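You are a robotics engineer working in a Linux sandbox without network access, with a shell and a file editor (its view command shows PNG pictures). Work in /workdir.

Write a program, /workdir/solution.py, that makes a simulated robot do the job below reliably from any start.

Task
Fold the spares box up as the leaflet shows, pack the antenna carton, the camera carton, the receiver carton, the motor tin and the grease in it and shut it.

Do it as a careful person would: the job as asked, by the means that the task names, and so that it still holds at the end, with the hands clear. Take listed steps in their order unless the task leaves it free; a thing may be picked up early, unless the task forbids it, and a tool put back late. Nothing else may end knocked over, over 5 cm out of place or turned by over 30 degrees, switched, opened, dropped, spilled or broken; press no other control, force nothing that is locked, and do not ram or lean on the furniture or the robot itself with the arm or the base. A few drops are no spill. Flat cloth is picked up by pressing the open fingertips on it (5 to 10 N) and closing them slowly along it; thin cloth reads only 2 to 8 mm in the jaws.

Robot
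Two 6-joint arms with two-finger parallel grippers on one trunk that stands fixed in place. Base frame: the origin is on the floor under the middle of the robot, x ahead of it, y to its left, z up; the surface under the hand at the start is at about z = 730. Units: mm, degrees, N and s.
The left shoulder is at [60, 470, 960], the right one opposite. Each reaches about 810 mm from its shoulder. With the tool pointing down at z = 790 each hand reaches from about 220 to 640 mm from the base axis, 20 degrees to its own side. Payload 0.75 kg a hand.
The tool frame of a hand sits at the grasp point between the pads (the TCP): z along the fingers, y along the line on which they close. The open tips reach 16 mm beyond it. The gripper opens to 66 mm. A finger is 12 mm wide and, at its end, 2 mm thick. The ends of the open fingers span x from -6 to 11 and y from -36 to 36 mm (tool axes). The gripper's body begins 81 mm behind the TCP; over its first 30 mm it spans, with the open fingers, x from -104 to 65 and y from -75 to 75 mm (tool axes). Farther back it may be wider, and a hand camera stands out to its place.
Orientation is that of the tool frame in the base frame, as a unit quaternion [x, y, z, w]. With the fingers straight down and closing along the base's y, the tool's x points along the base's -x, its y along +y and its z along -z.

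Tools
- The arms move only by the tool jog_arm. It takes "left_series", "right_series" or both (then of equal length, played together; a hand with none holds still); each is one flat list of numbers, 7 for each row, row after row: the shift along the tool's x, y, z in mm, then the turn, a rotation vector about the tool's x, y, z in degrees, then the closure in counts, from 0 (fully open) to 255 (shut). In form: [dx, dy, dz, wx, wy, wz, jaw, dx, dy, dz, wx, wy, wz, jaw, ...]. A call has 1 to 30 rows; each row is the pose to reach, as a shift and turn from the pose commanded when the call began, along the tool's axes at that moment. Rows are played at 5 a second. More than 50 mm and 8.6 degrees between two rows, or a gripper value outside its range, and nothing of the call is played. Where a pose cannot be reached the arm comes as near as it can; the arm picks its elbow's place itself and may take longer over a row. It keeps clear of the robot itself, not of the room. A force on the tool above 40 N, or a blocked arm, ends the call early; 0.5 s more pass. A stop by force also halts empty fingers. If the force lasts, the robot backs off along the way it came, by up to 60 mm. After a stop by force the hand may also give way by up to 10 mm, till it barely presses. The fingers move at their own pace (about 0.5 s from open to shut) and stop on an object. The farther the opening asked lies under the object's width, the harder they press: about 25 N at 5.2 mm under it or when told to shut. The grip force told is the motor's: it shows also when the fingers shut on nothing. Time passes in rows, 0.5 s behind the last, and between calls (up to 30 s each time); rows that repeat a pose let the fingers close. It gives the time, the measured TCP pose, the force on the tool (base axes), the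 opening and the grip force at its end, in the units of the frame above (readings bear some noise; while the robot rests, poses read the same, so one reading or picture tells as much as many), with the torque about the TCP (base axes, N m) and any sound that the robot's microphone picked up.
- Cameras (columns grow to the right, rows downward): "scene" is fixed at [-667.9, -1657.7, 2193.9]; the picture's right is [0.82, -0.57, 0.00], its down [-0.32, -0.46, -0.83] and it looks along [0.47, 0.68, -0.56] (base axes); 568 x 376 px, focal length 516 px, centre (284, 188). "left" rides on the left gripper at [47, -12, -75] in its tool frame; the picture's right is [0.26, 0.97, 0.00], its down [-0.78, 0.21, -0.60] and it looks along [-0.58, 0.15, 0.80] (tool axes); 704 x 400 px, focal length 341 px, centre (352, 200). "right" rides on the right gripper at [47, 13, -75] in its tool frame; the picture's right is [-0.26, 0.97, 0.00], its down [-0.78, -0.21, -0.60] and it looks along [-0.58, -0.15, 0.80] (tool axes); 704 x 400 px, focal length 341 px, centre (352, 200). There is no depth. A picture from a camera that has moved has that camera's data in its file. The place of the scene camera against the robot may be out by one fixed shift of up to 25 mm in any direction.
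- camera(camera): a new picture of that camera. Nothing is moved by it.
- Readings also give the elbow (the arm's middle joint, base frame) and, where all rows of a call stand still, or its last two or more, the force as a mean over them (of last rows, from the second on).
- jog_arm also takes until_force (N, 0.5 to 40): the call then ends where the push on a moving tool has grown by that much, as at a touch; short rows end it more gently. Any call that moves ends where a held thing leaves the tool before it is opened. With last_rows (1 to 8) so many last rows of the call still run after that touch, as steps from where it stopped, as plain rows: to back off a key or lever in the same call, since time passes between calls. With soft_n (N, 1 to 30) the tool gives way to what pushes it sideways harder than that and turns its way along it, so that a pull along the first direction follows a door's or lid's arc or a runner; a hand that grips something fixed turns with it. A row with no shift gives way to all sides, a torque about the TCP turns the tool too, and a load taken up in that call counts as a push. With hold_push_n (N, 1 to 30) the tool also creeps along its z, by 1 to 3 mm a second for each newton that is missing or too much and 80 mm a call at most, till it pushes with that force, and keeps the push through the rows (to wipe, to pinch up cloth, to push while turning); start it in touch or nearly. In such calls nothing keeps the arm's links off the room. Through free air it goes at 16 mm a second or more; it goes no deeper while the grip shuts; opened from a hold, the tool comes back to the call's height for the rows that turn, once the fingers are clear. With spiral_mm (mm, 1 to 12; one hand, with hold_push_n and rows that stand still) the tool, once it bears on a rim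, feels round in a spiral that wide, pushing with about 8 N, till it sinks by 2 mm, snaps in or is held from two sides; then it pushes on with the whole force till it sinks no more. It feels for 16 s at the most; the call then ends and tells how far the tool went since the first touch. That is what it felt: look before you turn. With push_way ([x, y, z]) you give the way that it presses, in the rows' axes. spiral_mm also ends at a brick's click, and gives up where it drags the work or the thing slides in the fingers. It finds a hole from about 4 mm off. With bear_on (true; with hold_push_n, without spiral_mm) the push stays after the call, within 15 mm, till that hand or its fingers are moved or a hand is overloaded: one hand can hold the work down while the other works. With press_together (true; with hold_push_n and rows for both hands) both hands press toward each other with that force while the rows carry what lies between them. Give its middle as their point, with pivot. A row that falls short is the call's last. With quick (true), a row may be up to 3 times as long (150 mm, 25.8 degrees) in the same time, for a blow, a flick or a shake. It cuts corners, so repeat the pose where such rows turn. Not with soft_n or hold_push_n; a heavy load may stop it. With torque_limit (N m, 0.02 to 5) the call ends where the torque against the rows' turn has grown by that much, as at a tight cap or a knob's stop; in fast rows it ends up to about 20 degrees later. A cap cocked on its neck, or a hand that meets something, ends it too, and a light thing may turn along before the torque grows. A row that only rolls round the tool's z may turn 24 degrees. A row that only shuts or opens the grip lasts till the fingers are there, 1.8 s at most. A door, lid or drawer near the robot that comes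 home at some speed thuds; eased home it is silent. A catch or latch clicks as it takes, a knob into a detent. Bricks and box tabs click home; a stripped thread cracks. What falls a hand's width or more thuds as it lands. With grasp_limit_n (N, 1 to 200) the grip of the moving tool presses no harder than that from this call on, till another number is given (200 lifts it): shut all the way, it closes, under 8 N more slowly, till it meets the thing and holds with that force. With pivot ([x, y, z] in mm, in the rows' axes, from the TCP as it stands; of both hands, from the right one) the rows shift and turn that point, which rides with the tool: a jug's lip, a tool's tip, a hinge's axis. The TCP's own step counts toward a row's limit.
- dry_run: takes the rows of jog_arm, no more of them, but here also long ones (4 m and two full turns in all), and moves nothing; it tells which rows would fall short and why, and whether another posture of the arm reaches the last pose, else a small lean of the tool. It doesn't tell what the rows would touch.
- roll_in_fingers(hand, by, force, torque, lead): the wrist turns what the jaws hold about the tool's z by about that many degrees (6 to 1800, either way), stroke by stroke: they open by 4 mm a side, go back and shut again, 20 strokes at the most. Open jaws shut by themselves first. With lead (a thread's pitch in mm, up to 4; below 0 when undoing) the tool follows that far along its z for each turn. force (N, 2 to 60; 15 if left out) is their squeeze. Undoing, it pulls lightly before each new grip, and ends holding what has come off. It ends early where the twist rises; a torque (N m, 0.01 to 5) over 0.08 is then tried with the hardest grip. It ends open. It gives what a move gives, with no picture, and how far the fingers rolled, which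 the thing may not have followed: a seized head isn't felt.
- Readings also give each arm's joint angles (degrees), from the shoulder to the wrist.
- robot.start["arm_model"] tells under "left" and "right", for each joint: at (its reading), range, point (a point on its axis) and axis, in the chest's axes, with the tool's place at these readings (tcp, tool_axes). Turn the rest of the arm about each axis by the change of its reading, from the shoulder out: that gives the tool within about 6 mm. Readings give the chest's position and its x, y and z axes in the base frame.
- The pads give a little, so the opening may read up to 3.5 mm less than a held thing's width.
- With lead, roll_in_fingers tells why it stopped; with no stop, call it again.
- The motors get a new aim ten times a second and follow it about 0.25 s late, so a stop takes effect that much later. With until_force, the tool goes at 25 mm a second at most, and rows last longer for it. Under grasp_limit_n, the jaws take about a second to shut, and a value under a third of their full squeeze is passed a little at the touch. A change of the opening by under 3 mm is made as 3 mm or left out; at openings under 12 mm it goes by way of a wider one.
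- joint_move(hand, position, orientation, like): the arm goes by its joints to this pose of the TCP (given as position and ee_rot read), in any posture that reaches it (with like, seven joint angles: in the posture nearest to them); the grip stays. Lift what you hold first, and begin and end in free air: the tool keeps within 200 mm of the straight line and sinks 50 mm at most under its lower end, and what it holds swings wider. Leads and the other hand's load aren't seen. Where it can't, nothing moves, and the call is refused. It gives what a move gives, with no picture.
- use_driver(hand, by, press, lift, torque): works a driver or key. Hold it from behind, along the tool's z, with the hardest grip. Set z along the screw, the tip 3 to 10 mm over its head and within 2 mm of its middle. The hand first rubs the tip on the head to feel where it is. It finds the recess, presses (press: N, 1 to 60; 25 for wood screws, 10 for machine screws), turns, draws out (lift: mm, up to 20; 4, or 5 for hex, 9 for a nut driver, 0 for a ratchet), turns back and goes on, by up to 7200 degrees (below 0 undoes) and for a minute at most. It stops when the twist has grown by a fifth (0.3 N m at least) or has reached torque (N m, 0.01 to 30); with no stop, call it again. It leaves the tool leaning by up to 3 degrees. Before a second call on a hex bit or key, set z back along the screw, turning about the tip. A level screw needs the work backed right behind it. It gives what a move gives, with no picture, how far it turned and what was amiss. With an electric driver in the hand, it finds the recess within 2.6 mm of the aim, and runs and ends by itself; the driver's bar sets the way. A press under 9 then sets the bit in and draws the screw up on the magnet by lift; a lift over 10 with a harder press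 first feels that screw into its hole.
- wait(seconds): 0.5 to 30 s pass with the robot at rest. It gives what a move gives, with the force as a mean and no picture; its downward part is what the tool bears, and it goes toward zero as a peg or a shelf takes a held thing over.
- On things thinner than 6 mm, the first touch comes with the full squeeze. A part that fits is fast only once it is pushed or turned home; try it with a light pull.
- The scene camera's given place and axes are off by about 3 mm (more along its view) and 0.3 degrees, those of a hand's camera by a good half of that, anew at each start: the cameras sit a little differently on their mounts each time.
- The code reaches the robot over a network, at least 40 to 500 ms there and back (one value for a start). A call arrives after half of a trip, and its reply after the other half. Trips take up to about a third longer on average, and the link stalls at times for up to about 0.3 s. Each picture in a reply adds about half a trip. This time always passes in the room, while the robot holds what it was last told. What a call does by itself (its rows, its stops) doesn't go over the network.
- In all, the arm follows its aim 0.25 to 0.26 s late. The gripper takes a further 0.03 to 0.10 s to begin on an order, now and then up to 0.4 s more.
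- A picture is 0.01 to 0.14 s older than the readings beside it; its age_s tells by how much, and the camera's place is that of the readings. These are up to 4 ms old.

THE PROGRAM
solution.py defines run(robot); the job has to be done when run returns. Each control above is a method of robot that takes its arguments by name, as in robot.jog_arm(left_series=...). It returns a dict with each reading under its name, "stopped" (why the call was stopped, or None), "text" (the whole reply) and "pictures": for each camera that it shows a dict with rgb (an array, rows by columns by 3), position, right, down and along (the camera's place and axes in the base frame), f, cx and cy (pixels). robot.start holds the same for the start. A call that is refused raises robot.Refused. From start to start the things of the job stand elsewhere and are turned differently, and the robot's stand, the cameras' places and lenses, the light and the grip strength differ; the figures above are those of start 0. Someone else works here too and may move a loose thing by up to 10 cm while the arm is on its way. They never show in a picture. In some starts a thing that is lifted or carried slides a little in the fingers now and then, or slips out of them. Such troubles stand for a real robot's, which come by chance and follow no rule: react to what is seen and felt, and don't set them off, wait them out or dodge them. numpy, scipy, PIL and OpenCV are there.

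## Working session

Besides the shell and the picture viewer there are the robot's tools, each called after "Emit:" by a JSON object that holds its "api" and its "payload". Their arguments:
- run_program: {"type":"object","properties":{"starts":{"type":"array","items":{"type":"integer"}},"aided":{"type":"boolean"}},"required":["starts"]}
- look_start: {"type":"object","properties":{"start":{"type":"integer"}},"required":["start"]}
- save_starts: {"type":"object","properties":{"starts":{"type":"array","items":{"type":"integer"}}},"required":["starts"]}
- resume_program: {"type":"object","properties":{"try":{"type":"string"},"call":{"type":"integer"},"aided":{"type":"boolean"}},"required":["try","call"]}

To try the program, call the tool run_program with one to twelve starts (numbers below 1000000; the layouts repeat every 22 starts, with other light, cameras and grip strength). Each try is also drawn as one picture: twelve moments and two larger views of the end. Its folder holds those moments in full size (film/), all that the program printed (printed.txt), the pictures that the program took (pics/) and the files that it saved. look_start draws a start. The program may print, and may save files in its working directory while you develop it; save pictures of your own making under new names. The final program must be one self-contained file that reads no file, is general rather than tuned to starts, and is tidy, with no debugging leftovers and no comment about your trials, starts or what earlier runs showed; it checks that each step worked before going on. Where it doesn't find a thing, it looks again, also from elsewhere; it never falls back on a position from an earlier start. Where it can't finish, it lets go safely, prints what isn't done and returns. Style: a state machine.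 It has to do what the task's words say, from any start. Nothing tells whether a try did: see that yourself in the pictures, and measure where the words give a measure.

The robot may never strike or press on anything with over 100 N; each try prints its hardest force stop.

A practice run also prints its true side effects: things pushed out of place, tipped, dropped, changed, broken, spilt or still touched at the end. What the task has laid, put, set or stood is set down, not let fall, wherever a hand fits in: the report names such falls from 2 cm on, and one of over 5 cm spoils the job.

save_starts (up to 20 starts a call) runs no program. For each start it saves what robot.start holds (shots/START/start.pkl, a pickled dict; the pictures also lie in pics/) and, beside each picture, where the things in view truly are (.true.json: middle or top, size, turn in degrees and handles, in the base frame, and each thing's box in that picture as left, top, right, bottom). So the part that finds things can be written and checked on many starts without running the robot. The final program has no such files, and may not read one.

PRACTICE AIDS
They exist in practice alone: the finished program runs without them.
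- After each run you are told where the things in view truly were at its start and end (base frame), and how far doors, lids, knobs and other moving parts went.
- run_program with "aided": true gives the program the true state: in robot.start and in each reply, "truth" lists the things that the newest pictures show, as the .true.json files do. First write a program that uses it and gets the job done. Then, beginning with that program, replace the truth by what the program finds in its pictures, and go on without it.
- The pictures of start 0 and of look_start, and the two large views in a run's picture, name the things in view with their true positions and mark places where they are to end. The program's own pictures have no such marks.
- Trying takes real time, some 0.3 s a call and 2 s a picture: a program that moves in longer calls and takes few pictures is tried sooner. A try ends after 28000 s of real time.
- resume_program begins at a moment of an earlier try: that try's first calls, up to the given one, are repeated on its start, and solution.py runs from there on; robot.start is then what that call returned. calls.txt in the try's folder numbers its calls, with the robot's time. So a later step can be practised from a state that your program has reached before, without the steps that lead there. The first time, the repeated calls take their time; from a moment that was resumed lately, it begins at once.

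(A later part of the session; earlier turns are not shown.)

```bash
cd /workdir; wc -l src/*.py; cat src/1_geo.py
```

```text
  412 src/1_geo.py
  387 src/2_vis.py
  464 src/3_box.py
  392 src/4_job.py
 1655 total
"""Folds the spares box, packs the five spares in it and shuts it.

The hand cameras first measure the flat card from several postures, which calibrates both arms. After that every
move is planned in the box's own frame (u towards the lid, v to its left, z up from the table) and is checked by
fitting a hinged model of the card to a new picture. Units are mm, degrees and N.
"""
from collections import Counter, namedtuple
from dataclasses import dataclass
from enum import Enum
from itertools import product

import cv2
import numpy as np
from scipy.spatial.transform import Rotation

TABLE = 730.0
STAND_FRONT, STAND_TOP = 176.0, 838.0
SIGN = {"left": 1, "right": -1}
OTHER = {"left": "right", "right": "left"}


class Trouble(Exception):
    """A step did not work out."""


# ---------------------------------------------------------------------------------------------------- geometry

def frame(shift=(0, 0, 0), turn=(0, 0, 0)):
    pose = np.eye(4)
    pose[:3, :3] = cv2.Rodrigues(np.radians(np.asarray(turn, float)))[0]
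    pose[:3, 3] = shift
    return pose


def at(x, y, z):
    return frame((x, y, z))


def rx(angle):
    return frame(turn=(angle, 0, 0))


def ry(angle):
    return frame(turn=(0, angle, 0))


def rz(angle):
    return frame(turn=(0, 0, angle))


def on_table(x, y, yaw=0.0):
    return frame((x, y, TABLE), (0, 0, yaw))


def yaw_of(pose):
    return float(np.degrees(np.arctan2(pose[1, 0], pose[0, 0])))


def inverse(pose):
    result = np.eye(4)
    result[:3, :3] = pose[:3, :3].T
    result[:3, 3] = -pose[:3, :3].T @ pose[:3, 3]
    return result


def apply(pose, points):
    return np.asarray(points, float) @ pose[:3, :3].T + pose[:3, 3]


def step_between(start, end):
    """Shift and rotation vector that lead from one pose to another, in the axes of the first."""
    step = inverse(start) @ end
    return np.r_[step[:3, 3], Rotation.from_matrix(step[:3, :3]).as_rotvec(degrees=True)]


def apart(start, end):
    step = step_between(start, end)
    return np.linalg.norm(step[:3]), np.linalg.norm(step[3:])


def blend(start, end, share):
    step = step_between(start, end) * share
    return start @ frame(step[:3], step[3:])


def raised(pose, height):
    return at(0, 0, height) @ pose


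def glide(start, end, parts=6):
    """Level poses along a straight line, turning the shorter way about the vertical."""
    turn = (yaw_of(end) - yaw_of(start) + 180) % 360 - 180
    return [frame(start[:3, 3] + (end[:3, 3] - start[:3, 3]) * share, (0, 0, yaw_of(start) + turn * share))
            for share in np.linspace(0, 1, parts + 1)]


def ray(angle):
    """Direction (y, z) of a panel that lay towards -y and has been folded by this angle."""
    return np.array([-np.cos(np.radians(angle)), np.sin(np.radians(angle))])


def tween(keys, parts):
    """The key rows with evenly spaced rows between them."""
    keys = np.array(keys, float)
    return [keys[0]] + [a + (b - a) * k / parts for a, b in zip(keys, keys[1:]) for k in range(1, parts + 1)]


def block(xs, ys, zs):
    return np.array(list(product(xs, ys, zs)), float)


DOWN = ry(180)
MIRROR = np.diag([1.0, -1.0, 1.0, 1.0])
FINGERTIPS = at(-3, 0, -16)


# -------------------------------------------------------------------------------------------------------- arms

def finger_solids(gap):
    finger = [np.vstack([block((-2, 9), (0, 2.5), (17.5,)), block((-27, 27), (5, 26), (-47,))]),
              block((-27, 29), (5, 30), (-72, -47))]
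    return [(part + (0, gap / 2, 0)) * (1, s, 1) for part in finger for s in (1, -1)]


HAND_SOLIDS = [block((-26, 28), (-80, 80), (-101, -69)), block((-107, -30), (-25, 25), (-148, -92)),
               block((25, 70), (-33, 33), (-100, -64)), block((-40, 40), (-40, 40), (-260, -98))]


class Arm:
    """One arm's kinematics, as built and as calibrated."""

    UPPER, FOREARM, WRIST = np.array([59.55, 0.0, 300.0]), 300.0, 199.7
    RANGE = np.array([[-175, 175], [-104, 70], [18, 178], [-175, 175], [8, 126], [-175, 175]], float)
    # Expected errors of: joint zeros, shoulder place and tilt, elbow, forearm, camera place and axes.
    SPREAD = np.array([.8, .4, .5, 2.5, 2, 2.5, 4, 4, 4, .3, .3] + [1.4] * 6 + [1.6] * 3 + [.15] * 3)
    PERFECT = np.zeros(len(SPREAD))

    def __init__(self, name):
        self.shoulder = np.array([60.0, 470.0 * SIGN[name], 960.0])
        self.sense = np.array([-SIGN[name], 1, 1, -SIGN[name], 1, -SIGN[name]])
        self.errors = self.PERFECT.copy()

    def links(self, joints, errors):
        a = (joints + errors[:6]) * self.sense
        chain = [frame(self.shoulder + errors[6:9], (*errors[9:11], 0)) @ rz(a[0])]
        for link in (ry(a[1]), frame(self.UPPER + errors[11:14], (0, a[2] - 90, 0)),
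                     frame(errors[14:17] + (self.FOREARM, 0, 0), (a[3], 0, 0)), ry(a[4]),
                     frame((self.WRIST, 0, 0), (a[5], 0, 0)), ry(90)):
            chain.append(chain[-1] @ link)
        return chain

    def read_pose(self, joints):
        return self.links(joints, self.PERFECT)[-1]

    def true_pose(self, joints):
        return self.links(joints, self.errors)[-1]

    def camera(self, joints, mount, errors=None):
        errors = self.errors if errors is None else errors
        return self.links(joints, errors)[-1] @ mount @ frame(errors[17:20], errors[20:23])

    def read_joints(self, pose, side=1):
        """Joint angles at which the arm would read this pose, with the wrist bent to this side."""
        wrist = pose[:3, 3] - self.WRIST * pose[:3, 2] - self.shoulder
        upper, crank = np.linalg.norm(self.UPPER), np.degrees(np.arctan2(self.UPPER[0], self.UPPER[2]))
        span = np.clip(np.linalg.norm(wrist), 20, upper + self.FOREARM - 1e-6)
        waist = np.degrees(np.arctan2(wrist[1], wrist[0]))
        rise = np.degrees(np.arctan2(wrist[2], np.hypot(wrist[0], wrist[1])))
        spread = np.degrees(np.arccos((upper ** 2 + span ** 2 - self.FOREARM ** 2) / (2 * upper * span)))
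        bend = np.degrees(np.arccos((upper ** 2 + self.FOREARM ** 2 - span ** 2) / (2 * upper * self.FOREARM)))
        shoulder, elbow = 90 - rise - spread - crank, 180 - bend + crank
        r = inverse(rz(waist) @ ry(shoulder + elbow - 90)) @ pose @ ry(-90)
        pitch = np.degrees(np.arccos(np.clip(r[0, 0], -1, 1)))
        roll, spin = np.degrees(np.arctan2(side * r[[1, 0], [0, 1]], side * r[[2, 0], [0, 2]] * (-1, 1)))
        return self.sense * (waist, shoulder, elbow, roll, side * pitch, spin)

    def solve(self, pose):
        """Joint readings at which the tool truly has this pose; a pose out of reach gives a stretched arm."""
        goal = pose
        for _ in range(3):
            joints = self.read_joints(goal) - self.errors[:6]
            goal = goal @ inverse(self.true_pose(joints)) @ pose
        return joints

    def margin(self, joints):
        """Degrees left to the nearest joint limit or to a straight wrist."""
        return min(np.min(joints - self.RANGE[:, 0]), np.min(self.RANGE[:, 1] - joints))

    def room(self, poses):
        """The least margin along a path; negative if the wrist would flip or the hand meet the robot's stand."""
        path = np.array([self.solve(pose) for pose in poses])
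        x, _, z = np.vstack([apply(pose, np.vstack(HAND_SOLIDS)) for pose in poses]).T
        if np.any(np.abs(np.diff(path, axis=0)) > 70) or np.any((x < STAND_FRONT) & (z < STAND_TOP)):
            return -1.0
        return min(map(self.margin, path))

    def torques(self, joints, force):
        """Joint torques (N m) that make the tool push with this force."""
        chain = self.links(joints, self.errors)
        return self.sense * [np.cross(link[:3, axis], chain[-1][:3, 3] - link[:3, 3]) @ force / 1000
                             for link, axis in zip(chain, (2, 1, 1, 0, 1, 0))]


@dataclass
class Way:
    """A waypoint: true tool pose, jaw opening, and the force that the tool is to push with (base axes)."""
    pose: np.ndarray
    gap: float
    force: np.ndarray = (0.0, 0.0, 0.0)

    def towards(self, other, share):
        return Way(blend(self.pose, other.pose, share), self.gap + (other.gap - self.gap) * share,
                   np.add(self.force, np.subtract(other.force, self.force) * share))

    def slack(self):
        return Way(self.pose, self.gap)

    def raised(self, height):
        return Way(raised(self.pose, height), self.gap)


class Hand:
    """A hand's readings, and the commands that bring its soft, sticky joints to a waypoint."""

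    FRICTION = np.array([.14, .68, .5, .2, .28, .25])
    STIFFNESS = np.array([1.2, 3.5, 3.8, .8, 2.3, .5])

    def __init__(self, name, reply):
        self.name, self.arm = name, Arm(name)
        self.trend, self.drift = np.zeros(6), np.zeros(6)
        self.read(reply)
        self.aim = Way(self.pose, self.gap)
        self.sent = self.reading

    def read(self, reply):
        turn = Rotation.from_quat(reply[self.name + "_ee_rot"]).as_rotvec(degrees=True)
        self.reading = frame(reply[self.name + "_position"], turn)
        self.joints = self.arm.read_joints(self.reading, 1 if reply[self.name + "_joint angles"][5] > 0 else -1)
        self.gap = reply[self.name + "_finger_gap"]

    @property
    def pose(self):
        return self.arm.true_pose(self.joints)

    def settle(self):
        """Takes the place where the hand stands as its aim."""
        self.aim = Way(self.pose, self.aim.gap)

    def commands(self, start, ways):
        joints, result = self.arm.solve(start.pose), []
        for way in ways:
            before, joints = joints, self.arm.solve(way.pose)
            if self.arm.margin(joints) < 0.5:
                raise Trouble(f"the {self.name} hand cannot reach {way.pose[:3, 3].round()}")
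            self.trend = np.clip(self.trend + (joints - before) / 0.06, -1, 1)
            wrist = way.pose[:3, 3] - Arm.WRIST * way.pose[:3, 2] - self.arm.shoulder
            sag = np.array([0, 0.0019 * np.hypot(wrist[0], wrist[1]), .43, 0, 0, 0])
            lead = self.FRICTION * self.trend + self.arm.torques(joints, way.force) / self.STIFFNESS
            result.append((self.arm.read_pose(joints - sag - self.drift + lead), way.gap))
        return result

    def learn(self, joints_before):
        """Takes the lag that is left after a move through free air into account."""
        wanted = self.arm.solve(self.aim.pose)
        moved = (np.abs(self.trend) > 0.99) & (np.abs(wanted - joints_before) > 0.1)
        self.drift = np.clip(self.drift + 0.8 * moved * (self.joints - wanted), -0.8, 0.8)


class Rig:
    """Both hands, and all calls to the robot."""

    def __init__(self, robot):
        self.robot = robot
        self.hands = {name: Hand(name, robot.start) for name in SIGN}
        self.heard = ""

    def call(self, control, **arguments):
        try:
            reply = getattr(self.robot, control)(**arguments)
        except self.robot.Refused as refusal:
            raise Trouble(f"{control} was refused: {refusal}") from refusal
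        if "left_position" in reply:
            for hand in self.hands.values():
                hand.read(reply)
        self.heard += reply.get("heard") or ""
        return reply

    def swing(self, name, pose):
        """A joint move; afterwards the commanded pose is known exactly."""
        hand = self.hands[name]
        joints = hand.arm.solve(pose)
        command = hand.arm.read_pose(joints)
        self.call("joint_move", hand=name, position=command[:3, 3].tolist(),
                  orientation=Rotation.from_matrix(command[:3, :3]).as_quat().tolist(),
                  like=np.insert(joints, 2, 0).tolist())
        hand.sent = command
        hand.settle()

    def play(self, paths, step=25, turn=7, dwell=0, free=False, **options):
        """Runs hands through their waypoints, which are paired one to one. With free, no contact is expected."""
        hands = [self.hands[name] for name in paths]
        if free:
            for hand in hands:
                hand.settle()
        count = max(len(path) for path in paths.values())
        keys = [[hand.aim, *paths[hand.name]] + paths[hand.name][-1:] * (count - len(paths[hand.name])) for hand in hands]
        dense = [[] for _ in hands]
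        for i in range(count):
            size = max(max(*np.divide(apart(key[i].pose, key[i + 1].pose), (step, turn)),
                           np.linalg.norm(np.subtract(key[i + 1].force, key[i].force)) / 6) for key in keys)
            parts = max(1, int(np.ceil(size - 1e-6)))
            for ways, key in zip(dense, keys):
                ways += [key[i].towards(key[i + 1], k / parts) for k in range(1, parts + 1)]
        rows = [hand.commands(hand.aim, ways + ways[-1:] * dwell) for hand, ways in zip(hands, dense)]
        before = [hand.joints for hand in hands]
        for hand, key in zip(hands, keys):
            hand.aim = key[-1]
        self.send(hands, list(zip(*rows)), options)
        if free:
            for hand, joints in zip(hands, before):
                hand.learn(joints)

    def send(self, hands, rows, options):
        """Sends rows of (command, gap), one pair for each hand, in as many calls as they need."""
        short, last = [], [hand.sent for hand in hands]
        for row in rows:
            parts = 1 + int(max(max(np.divide(apart(a, b), (48, 8.4))) for a, (b, _) in zip(last, row)))
            short += [[(blend(a, b, k / parts), gap) for a, (b, gap) in zip(last, row)] for k in range(1, parts + 1)]
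            last = [command for command, _ in row]
        for first in range(0, len(short), 30):
            series = {}
            for hand, column in zip(hands, zip(*short[first:first + 30])):
                series[hand.name + "_series"] = [round(float(value), 3) for command, gap in column for value in
                                                 (*step_between(hand.sent, command), np.clip(255 - gap * 255 / 66, 0, 255))]
                hand.sent = column[-1][0]
            reply = self.call("jog_arm", **series, **options)
            reason = reply["stopped"] or next((key for key in reply if "out of reach" in key), None)
            if reason:
                for hand in self.hands.values():
                    hand.sent = hand.reading
                    hand.settle()
                raise Trouble(reason)

    def route(self, name, goal, clear):
        """Waypoints up to a clear height, over to the goal with all joints turning evenly, and down."""
        hand = self.hands[name]
        start, end = (raised(pose, max(0, TABLE + clear + 16 - pose[2, 3])) for pose in (hand.pose, goal.pose))
        first, last = hand.arm.solve(start), hand.arm.solve(end)
        ways = [Way(start, hand.aim.gap)]
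        parts = 1 + int(np.abs(last - first).max() / 20)
        for share in np.arange(1, parts) / parts:
            pose = hand.arm.true_pose(first + (last - first) * share)
            dip = start[2, 3] + (end[2, 3] - start[2, 3]) * share - pose[2, 3]
            ways.append(Way(raised(pose, max(dip, 0)), hand.aim.gap + (goal.gap - hand.aim.gap) * share))
        return ways + [Way(end, goal.gap), goal]

    def go(self, name, *ways, clear=85, exact=True):
        """Travels to the first waypoint from above, on through the others, and corrects what is left."""
        hand = self.hands[name]
        self.play({name: self.route(name, ways[0], clear) + list(ways[1:])}, step=30, turn=8, free=True)
        for _ in range(2 * exact):
            if apart(hand.pose, hand.aim.pose)[0] > 1.2:
                self.play({name: [hand.aim]}, free=True)

    def lower(self, name, way, *heights):
        """Comes straight down to a waypoint, and makes up for the lag that shows at each of these heights."""
        for height in heights:
            self.play({name: [way.raised(height)]}, step=12, free=True)
        self.play({name: [way]}, step=8)

    def rest(self, *names):
        """Eases hands off what they touch and takes them out of the way."""
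        for name in names:
            hand, home = self.hands[name], at(330, 300 * SIGN[name], 930) @ rx(-15 * SIGN[name]) @ DOWN
            if np.any(hand.aim.force):
                hand.settle()
                self.play({name: [hand.aim, hand.aim.raised(10)]}, step=10)
            if apart(hand.pose, home)[0] > 25:
                self.go(name, Way(home, hand.aim.gap), clear=130, exact=False)


class Bench:
    """Writes a hand's moves in a frame whose -y points to that hand's side, as for the right hand."""

    def __init__(self, rig, name, pose):
        self.rig, self.hand, self.pose = rig, rig.hands[name], pose
        self.flip = MIRROR if name == "left" else np.eye(4)

    def go(self, *ways, **options):
        self.rig.go(self.hand.name, *ways, **options)

    def play(self, *ways, **options):
        self.rig.play({self.hand.name: list(ways)}, **options)

    def way(self, tool, gap, force=(0, 0)):
        axes = self.pose @ self.flip
        return Way(axes @ tool @ self.flip, gap, axes[:3, 1:3] @ force)

    def tips(self, point, lean, gap, force=(0, 0), offset=0.0):
        """Puts the middle of the fingertips at (y, z); the hand leans to its own side."""
        return self.way(at(0, *point) @ rx(lean) @ DOWN @ FINGERTIPS @ at(0, -offset, 0), gap, force)

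    def outer(self, point, lean, gap, force=(0, 0)):
        return self.tips(point, lean, gap, force, -gap / 2)

    def inner(self, point, lean, gap, force=(0, 0)):
        return self.tips(point, lean, gap, force, gap / 2 + 1)

    def outer_place(self):
        tool = self.flip @ inverse(self.pose) @ self.hand.pose @ self.flip
        return apply(tool, (3, -self.hand.gap / 2, 16))[1:]
```

```bash
cd /workdir; cat src/2_vis.py
```

```text
# ---------------------------------------------------------------------------------------------------- the card

CARD = 3.0
SIDE_V, EAR_U, WING_V, WING_U = 86.0, 58.0, 80.5, 174.0
FRONT_U, BACK_U, LID_U, FLAP_U = 61.5, 62.0, 107.3, 220.0
WALL, WALL_TOP = 45.0, 7.6


def card_panels():
    """For each panel: its parent, a point and the direction of its crease, and its outline on the flat card."""
    def strip(u0, u1, v):
        return [(u0, -v), (u1, -v), (u1, v), (u0, v)]

    panels = {
        "base": (None, (0, 0), (1, 0), strip(-FRONT_U, BACK_U, 86.5)),
        "front wall": ("base", (-FRONT_U, 0), (0, 1), strip(-106.5, -FRONT_U, 87.5)),
        "wall top": ("front wall", (-106.5, 0), (0, 1), strip(-114.1, -106.5, 84.3)),
        "inner wall": ("wall top", (-114.1, 0), (0, 1), strip(-158.4, -114.1, 83)),
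        "back wall": ("base", (BACK_U, 0), (0, -1), strip(BACK_U, LID_U, 87.4)),
        "lid": ("back wall", (LID_U, 0), (0, -1), strip(LID_U, FLAP_U, 83.2)),
        "flap": ("lid", (FLAP_U, 0), (0, -1), [(FLAP_U, -77.6), (256.8, -65.8), (256.8, 65.8), (FLAP_U, 77.6)])}
    for name, s in SIGN.items():
        for part, parent, point, axis, outline in (
                ("side", "base", (0, s * SIDE_V), (s, 0), [(-59.6, 86), (59.6, 86), (59.6, 132), (-59.6, 132)]),
                ("front ear", name + " side", (-EAR_U, 0), (0, 1),
                 [(-118.5, 89.8), (-58, 89.8), (-58, 130.1), (-98.5, 130.1), (-118.5, 120.1)]),
                ("back ear", name + " side", (EAR_U, 0), (0, -1),
                 [(58, 89.8), (110.3, 89.8), (110.3, 120.1), (90.3, 130.1), (58, 130.1)]),
                ("wing", "lid", (0, s * WING_V), (s, 0), [(213.7, 82), (198.8, 119.5), (154, 119.5), (138.6, 112),
                                                          (125.4, 102.4), (116.7, 93.8), (112.3, 87.3), (110.6, 82)]),
                ("tab", "inner wall", (0, 0), (0, 1), [(-161, 30), (-158.4, 30), (-158.4, 63), (-161, 63)])):
            panels[f"{name} {part}"] = (parent, point, axis, [(u, s * v) for u, v in outline])
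    return panels


class Card:
    """The hinged model of the card, with sample points along all its edges."""

    def __init__(self):
        self.panels = card_panels()
        self.corners, samples = [], []
        for index, (*_, outline) in enumerate(self.panels.values()):
            outline = np.array(outline, float)
            self.corners.append(np.array([(*point, z) for point in outline for z in (0, CARD)]))
            for a, b in zip(outline, np.roll(outline, -1, 0)):
                length = np.linalg.norm(b - a)
                count = int(length / 4)
                samples += [(index, *(a + (b - a) * (k + 0.5) / count), z, *(b - a) / length, 0)
                            for k in range(count) for z in (0, CARD)]
        samples = np.array(samples)
        self.owner, self.points, self.tangents = samples[:, 0].astype(int), samples[:, 1:4], samples[:, 4:]

    def frames(self, pose, angles):
        frames = {None: pose}
        for name, (parent, point, axis, _) in self.panels.items():
            frames[name] = frames[parent]
            if angles.get(name):
                crease = np.array([*point, CARD / 2])
                frames[name] = frames[parent] @ frame(crease, np.multiply([*axis, 0], angles[name])) @ frame(-crease)
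        return np.array([frames[name] for name in self.panels])

    def solids(self, pose, angles):
        return [apply(panel, corners) for panel, corners in zip(self.frames(pose, angles), self.corners)]

    def samples(self, pose, angles, chosen=slice(None)):
        frames = self.frames(pose, angles)[self.owner[chosen]]
        return (np.einsum("nij,nj->ni", frames[:, :3, :3], self.points[chosen]) + frames[:, :3, 3],
                np.einsum("nij,nj->ni", frames[:, :3, :3], self.tangents[chosen]))


MODEL = Card()


# ---------------------------------------------------------------------------------------------------- pictures

def fill_hull(mask, points, value):
    cv2.fillConvexPoly(mask, cv2.convexHull(np.round(points * 8).astype(np.int32)), value, shift=3)


class View:
    """What a camera sees from one place, past the solids that block it."""

    def __init__(self, camera, lens, blockers):
        self.camera, self.to_camera = camera, inverse(camera)
        self.focal, self.centre, self.shape = lens
        self.free = cv2.erode(1 - self.silhouette(blockers), np.ones((11, 11), np.uint8))

    def pixels(self, points):
        seen = apply(self.to_camera, points)
        return self.centre + self.focal * seen[..., :2] / np.maximum(seen[..., 2:], 1.0)

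    def silhouette(self, solids):
        mask, near = np.zeros(self.shape, np.uint8), 3.0
        for solid in solids:
            seen = apply(self.to_camera, solid)
            front, behind = seen[seen[:, 2] > near], seen[seen[:, 2] <= near]
            if len(front):
                cuts = [a + (b - a) * (a[2] - near) / (a[2] - b[2]) for b in behind for a in front]
                front = np.vstack([front, *cuts])
                fill_hull(mask, self.centre + self.focal * front[:, :2] / front[:, 2:], 1)
        return mask

    @staticmethod
    def sample(image, pixels, method=cv2.INTER_LINEAR):
        pixels = pixels.astype(np.float32)
        return cv2.remap(image, pixels[..., 0], pixels[..., 1], method, borderValue=0)

    def plan(self, image, centre, half, cell, height):
        """The image redrawn on a level square round this point; rows run along x, columns along y."""
        steps = np.arange(-half, half + 1) * cell
        x, y = np.meshgrid(centre[0] + steps, centre[1] + steps, indexing="ij")
        return self.sample(image, self.pixels(np.stack([x, y, np.full_like(x, height)], -1)))

    def cast(self, points, height):
        """Where the rays from the camera through these points meet a level plane."""
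        eye = self.camera[:3, 3]
        return (eye + (points - eye) * (eye[2] - height) / np.maximum(eye[2] - points[..., 2:], 1e-3))[..., :2]

    def ground(self, pixel, height):
        return self.cast(apply(self.camera, [*(np.subtract(pixel, self.centre) / self.focal), 1]), height)

    def outline(self, pose, angles):
        """The model's samples that lie on its visible silhouette: indices, pixels and outward normals."""
        points, tangents = MODEL.samples(pose, angles)
        pixels = self.pixels(points)
        along = self.pixels(points + tangents) - pixels
        normals = along[:, ::-1] * (1, -1) / (np.linalg.norm(along, axis=1, keepdims=True) + 1e-9)
        across = pixels[:, None] + normals[:, None] * np.array([-4, -2.5, -1.3, 0, 1.3, 2.5, 4])[:, None]
        inside = self.sample(self.silhouette(MODEL.solids(pose, angles)), across, cv2.INTER_NEAREST)
        outward = inside[:, :2].all(1) & ~inside[:, 4:].any(1)
        inward = inside[:, 5:].all(1) & ~inside[:, :3].any(1)
        normals[inward] *= -1
        chosen = np.flatnonzero((outward | inward) & self.sample(self.free, across, cv2.INTER_NEAREST).all(1))
        return chosen, pixels[chosen], normals[chosen]

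    def slopes(self, pose, angles, loose, outline):
        """How far the outline moves outward for each shift and turn of the box and for each loose crease."""
        chosen, pixels, normals = outline
        nudged = [(pose @ frame(*np.split(step, 2)), angles) for step in np.eye(6) * 0.01]
        nudged += [(pose, {**angles, name: angles[name] + 0.01}) for name in loose]
        return np.array([((self.pixels(MODEL.samples(*state, chosen)[0]) - pixels) * normals).sum(1) / 0.01
                         for state in nudged]).T


class Picture(View):
    """A view with its image, split into brightness and two colour ratios that shading does not change."""

    def __init__(self, camera, lens, blockers, rgb, white):
        super().__init__(camera, lens, blockers)
        logs = np.log(cv2.GaussianBlur(rgb.astype(np.float32), (0, 0), 0.7) + 4)
        self.light = logs.mean(2)
        warm, green = logs[..., 0] - logs[..., 2], logs[..., 1] - (logs[..., 0] + logs[..., 2]) / 2
        if white is None:
            lit = (self.free > 0) & (self.light > np.log(35))
            white = np.percentile(warm[lit], 20) + 0.01, np.median(green[lit & (warm < np.percentile(warm[lit], 30))])
        self.white, self.warm, self.green = white, warm - white[0], green - white[1]
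        self.usable = self.free * ((self.warm < 1.0) & (self.warm > -0.3) & (np.abs(self.green - 0.02) < 0.16))
        self.card = (np.clip((self.warm - 0.2) / 0.1, -1, 1) * self.usable).astype(np.float32)

    def edges(self, pixels, normals, radius):
        """Distance along each normal to the card's edge, NaN where none shows."""
        pitch = max(0.5, radius / 16)
        width = max(3, round(3 / pitch))
        half = int(radius / pitch) + width + 1
        steps = np.arange(-half, half + 1) * pitch
        across = pixels[:, None] + normals[:, None] * steps[:, None]
        warm = np.cumsum(np.pad(np.clip(self.sample(self.warm, across), -0.1, 0.5), ((0, 0), (1, 0))), 1)
        bad = np.cumsum(np.pad(self.sample(self.usable, across, cv2.INTER_NEAREST) == 0, ((0, 0), (1, 0))), 1)
        i = np.arange(width, len(steps) - width)
        inner, outer = (warm[:, i] - warm[:, i - width]) / width, (warm[:, i + width + 1] - warm[:, i + 1]) / width
        drop = inner - outer
        valid = (bad[:, i + width + 1] == bad[:, i - width]) & (inner > 0.17) & (outer < 0.27) & (drop > 0.13)
        before, peak, after = drop[:, :-2], drop[:, 1:-1], drop[:, 2:]
        valid, offsets = valid[:, 1:-1] & (peak >= before) & (peak >= after), steps[i[1:-1]]
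        best = np.arange(len(pixels)), np.argmax(valid * peak * (1 - 0.35 * (offsets / offsets[-1]) ** 2), 1)
        vertex = 0.5 * (before - after)[best] / np.minimum((before - 2 * peak + after)[best], -1e-4)
        return np.where(valid[best], offsets[best[1]] + pitch * vertex, np.nan)

    def overlap(self, pose, angles):
        """Card pixels less other pixels that the model covers."""
        return float(np.sum(self.card * self.silhouette(MODEL.solids(pose, angles))))

    def match(self, evidence, solids, around, reach, cell, height, yaws):
        """The place and yaw near a point at which the solids' silhouette covers the most evidence."""
        shadows = [[self.cast(apply(on_table(*around, yaw), solid), height) - around for solid in solids] for yaw in yaws]
        size = int(max(np.abs(part).max() for shadow in shadows for part in shadow) / cell) + 2
        slide = int(reach / cell)
        plan = self.plan(evidence, around, size + slide, cell, height)
        best = -np.inf, None
        for yaw, shadow in zip(yaws, shadows):
            template = np.zeros((2 * size + 1,) * 2, np.float32)
            for part in shadow:
                fill_hull(template, part[:, ::-1] / cell + size, 1.0)
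            _, score, _, (column, row) = cv2.minMaxLoc(cv2.matchTemplate(plan, template, cv2.TM_CCORR))
            if score > best[0]:
                best = score, on_table(*(np.subtract((row, column), slide) * cell + around), yaw)
        return best[1]


# --------------------------------------------------------------------------------------------- finding the box

Fit = namedtuple("Fit", "pose angles information found share")
CALIBRATED, UNCALIBRATED = (30, 30, 1.0, 0.25, 0.25, 10), (40, 40, 15, 4, 4, 10)


def align(picture, pose, angles, loose, spread, radii=(24, 12, 6, 3, 3)):
    """Fits the box's pose and its loose creases to the card's edges in a picture."""
    prior = 1 / np.r_[spread, np.full(len(loose), 5.0)] ** 2
    change = np.zeros(len(prior))
    fit = Fit(pose, angles, np.zeros((6, 6)), 0, 0.0)
    for radius in radii:
        outline = picture.outline(fit.pose, fit.angles)
        if len(outline[0]) < 30:
            return fit._replace(found=0, share=0.0)
        offsets = picture.edges(*outline[1:], radius)
        seen = ~np.isnan(offsets)
        slopes, offsets = picture.slopes(fit.pose, fit.angles, loose, outline)[seen], offsets[seen]
        step = np.zeros(len(prior))
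        for shrink in (4, 6, 8, 10):
            scale = max(0.6, radius / shrink)
            weighted = slopes.T * 0.25 / (scale ** 2 + (offsets - slopes @ step) ** 2)
            step = np.linalg.solve(weighted @ slopes + np.diag(prior), weighted @ offsets - prior * change)
        change += step
        found = int(np.sum(np.abs(offsets - slopes @ step) < 1.5))
        fit = Fit(fit.pose @ frame(step[:3], step[3:6]),
                  {**fit.angles, **{name: fit.angles[name] + d for name, d in zip(loose, step[6:])}},
                  (weighted @ slopes)[:6, :6], found, found / len(seen))
    return fit


def search(picture, angles, yaws):
    """The rough pose of the box, wherever it is in the picture."""
    solids = MODEL.solids(np.eye(4), angles)
    pose = picture.match(picture.card, solids, picture.ground(picture.centre, TABLE), 260, 5.0, TABLE, yaws)
    return picture.match(picture.card, solids, pose[:2, 3], 20, 3.0, TABLE, yaw_of(pose) + np.arange(-8, 9, 2))


def measure(picture, pose, guesses, moved):
    """The best fit from several guesses of the crease angles; the moved creases are searched widely."""
    def scan(place, angles):
        for name in moved:
            tries = [{**angles, name: angles[name] + d} for d in range(-30, 31, 3)]
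            angles = max(tries, key=lambda a, now=angles[name]: picture.overlap(place, a) - 6 * abs(a[name] - now))
        return angles

    fits = []
    for angles in guesses:
        loose = [name for name, angle in angles.items() if angle or name in moved]
        place = align(picture, pose, angles, [], CALIBRATED, (30, 16, 8, 4)).pose
        place = on_table(*place[:2, 3], yaw_of(place))
        fits.append(align(picture, place, scan(place, angles), loose, CALIBRATED, (10, 6, 4, 3, 3)))
    return max(fits, key=lambda fit: picture.overlap(fit.pose, fit.angles) + 300 * (fit is fits[0]))


Sighting = namedtuple("Sighting", "name joints mount box_in_camera information")


def calibrate(arms, sightings, box):
    """Fits both arms' errors and the flat card's place to all sightings. Returns that place and the worst misfit."""
    count = len(Arm.SPREAD)
    first = dict(zip(arms, (3, 3 + count)))
    values = np.r_[box[:2, 3], yaw_of(box), *(arm.errors for arm in arms.values())]
    prior = np.r_[np.zeros(3), np.tile(Arm.SPREAD, 2) ** -2.0]

    def misfit(sighting, x):
        errors = x[first[sighting.name]:][:count]
        camera = arms[sighting.name].camera(sighting.joints, sighting.mount, errors)
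        return step_between(camera @ sighting.box_in_camera, on_table(*x[:3]))

    floor = np.diag([.3, .3, .3, .05, .05, .05]) ** 2
    weights = [s.information @ np.linalg.inv(np.eye(6) + floor @ s.information) for s in sightings]
    for _ in range(3):
        matrix, gradient = np.diag(prior + 1e-6), prior * values
        for sighting, weight in zip(sightings, weights):
            now, slopes = misfit(sighting, values), np.zeros((6, len(values)))
            for i in (0, 1, 2, *range(first[sighting.name], first[sighting.name] + count)):
                slopes[:, i] = (misfit(sighting, values + 0.01 * (np.arange(len(values)) == i)) - now) / 0.01
            matrix, gradient = matrix + slopes.T @ weight @ slopes, gradient + slopes.T @ weight @ now
        values = values - np.linalg.solve(matrix, gradient)
    for name, arm in arms.items():
        arm.errors = values[first[name]:][:count]
    return on_table(*values[:3]), max(misfit(s, values) @ w @ misfit(s, values) for s, w in zip(sightings, weights))


# ------------------------------------------------------------------------------------------ finding the spares

@dataclass
class Spare:
    name: str
    size: tuple     # length, width and height
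    hue: float      # direction of its colour in the plane of the two colour ratios; the tin has none
    hand: str
    slot: tuple     # u, v and the yaw of its length in the box
    grip: float = 0.0  # where it is taken along its length

    @property
    def round(self):
        return self.size[0] == self.size[1]

    def solid(self, bottom=0.0):
        length, width, height = self.size
        if self.round:
            return np.array([(*ray(a) * width / 2, z) for a in range(0, 360, 15) for z in (bottom, height)])
        return block((-length / 2, length / 2), (-width / 2, width / 2), (bottom, height))


SPARES = (Spare("camera carton", (46, 38, 21), 186, "left", (-19, -46, 0)),
          Spare("receiver carton", (56, 34, 18), 95, "left", (-14, 48, 0)),
          Spare("motor tin", (46, 46, 22), None, "right", (-10, 2, 90)),
          Spare("grease", (36, 36, 20), 20, "right", (30, -46, 0)),
          Spare("antenna carton", (92, 24, 20), -22, "right", (38, 26, 90), -14))


def find_coloured(picture, spare, floor):
    """Pose of a carton, or of the jar by its lid, standing this high over the table; None if it is not in full view."""
    off_hue = np.abs((np.degrees(np.arctan2(picture.green, picture.warm)) - spare.hue + 180) % 360 - 180)
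    warm_colour = abs(spare.hue) < 45
    mask = (np.hypot(picture.warm, picture.green) > (0.62 if warm_colour else 0.24)) & (off_hue < (11 if warm_colour else 32))
    mask = cv2.morphologyEx((mask & (picture.free > 0)).astype(np.uint8), cv2.MORPH_CLOSE, np.ones((5, 5), np.uint8))
    blobs = sorted(cv2.findContours(mask, cv2.RETR_EXTERNAL, cv2.CHAIN_APPROX_SIMPLE)[0], key=cv2.contourArea)
    solid = spare.solid(spare.size[2] - 7 if spare.round else 0) + (0, 0, floor)
    top = TABLE + floor + spare.size[2]
    for blob in blobs[:-4:-1]:
        if cv2.contourArea(blob) < 120:
            break
        hull = np.zeros(picture.shape, np.uint8)
        cv2.fillConvexPoly(hull, cv2.convexHull(blob), 1)
        evidence = ((2.0 * hull - 1) * picture.free).astype(np.float32)
        pose = on_table(*picture.ground(np.argwhere(hull).mean(0)[::-1], top - spare.size[2] / 3))
        if np.linalg.norm(pose[:3, 3] - picture.camera[:3, 3]) > 2 * (picture.camera[2, 3] - TABLE):
            continue
        for reach, cell, yaws in ((20, 1.5, np.arange(0, 180, 6)), (4, 0.6, np.arange(-5, 6))):
            pose = picture.match(evidence, [solid], pose[:2, 3], reach, cell, top, [0] if spare.round else yaw_of(pose) + yaws)
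        shape = picture.silhouette([apply(pose, solid)])
        area = cv2.contourArea(cv2.convexHull(picture.pixels(apply(pose, solid)).astype(np.float32)))
        if np.sum(shape * picture.free) > 0.88 * area and np.sum(shape & hull) > 0.78 * np.sum((shape | hull) * picture.free):
            return raised(pose, floor)
    return None


def find_tin(picture, spare, floor):
    """Pose of the tin, by its lid: evenly grey, with a dark label whose middle is light with lettering."""
    def mean(image, mask):
        return cv2.filter2D(image, -1, mask.astype(np.float32) / mask.sum())

    top = TABLE + floor + spare.size[2]
    centre, half = picture.ground(picture.centre, top), int(0.8 * (picture.camera[2, 3] - top))
    light = picture.plan(picture.light, centre, half, 1.0, top)
    grey = (picture.free * (np.hypot(picture.warm, picture.green) < 0.3)).astype(np.float32)
    cells = np.moveaxis(np.mgrid[-19:20, -19:20], 0, -1)
    disc = np.linalg.norm(cells, axis=2) <= 19.5
    clean = mean(picture.plan(grey, centre, half, 1.0, top), disc) > 0.9
    best = 0.22, None, None
    for angle in range(0, 180, 9):
        along, across = np.abs(cells @ ray(angle)), cells @ ray(angle + 90)
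        metal, text = disc & (np.abs(across) > 9), (along < 14) & (np.abs(across) < 2.8)
        lid = mean(light, metal)
        border = np.maximum(*(mean(light, (along < 15) & (np.abs(across - side) < 0.9)) for side in (-5.3, 5.3)))
        mottle = np.sqrt(np.maximum(mean(light ** 2, metal) - lid ** 2, 0))
        _, score, _, cell = cv2.minMaxLoc((np.minimum(lid, mean(light, text)) - border - 2 * mottle) * clean)
        if score > best[0]:
            best = score, centre + cell[::-1] - half, (along > 16.5) | (np.abs(across) > 6.8) | text
    _, place, bright = best
    if place is None:
        return None
    likeness = cv2.matchTemplate(picture.plan(picture.light, place, 25, 1.0, top), bright.astype(np.float32),
                                 cv2.TM_CCOEFF_NORMED, mask=disc.astype(np.float32))
    return raised(on_table(*(place + cv2.minMaxLoc(likeness)[3][::-1] - 6)), floor)


def find_spare(picture, spare, floor=0.0):
    return (find_tin if spare.hue is None else find_coloured)(picture, spare, floor)


def bare_table(pictures, centre, half, cell):
    """A plan of where the pictures show smooth, grey table and nothing else."""
    seen, busy = False, False
    for picture in pictures:
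        light = cv2.GaussianBlur(picture.light, (0, 0), 1.0)
        slope = np.hypot(cv2.Sobel(light, cv2.CV_32F, 1, 0), cv2.Sobel(light, cv2.CV_32F, 0, 1)) / 8
        marked = (slope > 0.028) | (np.hypot(picture.warm, picture.green) > 0.3)
        marked = cv2.dilate((marked * picture.free).astype(np.uint8), np.ones((5, 5), np.uint8))
        seen = seen | (picture.plan(picture.free, centre, half, cell, TABLE) > 0)
        busy = busy | (picture.plan(marked, centre, half, cell, TABLE) > 0)
    return (seen & ~busy).astype(np.uint8)
```

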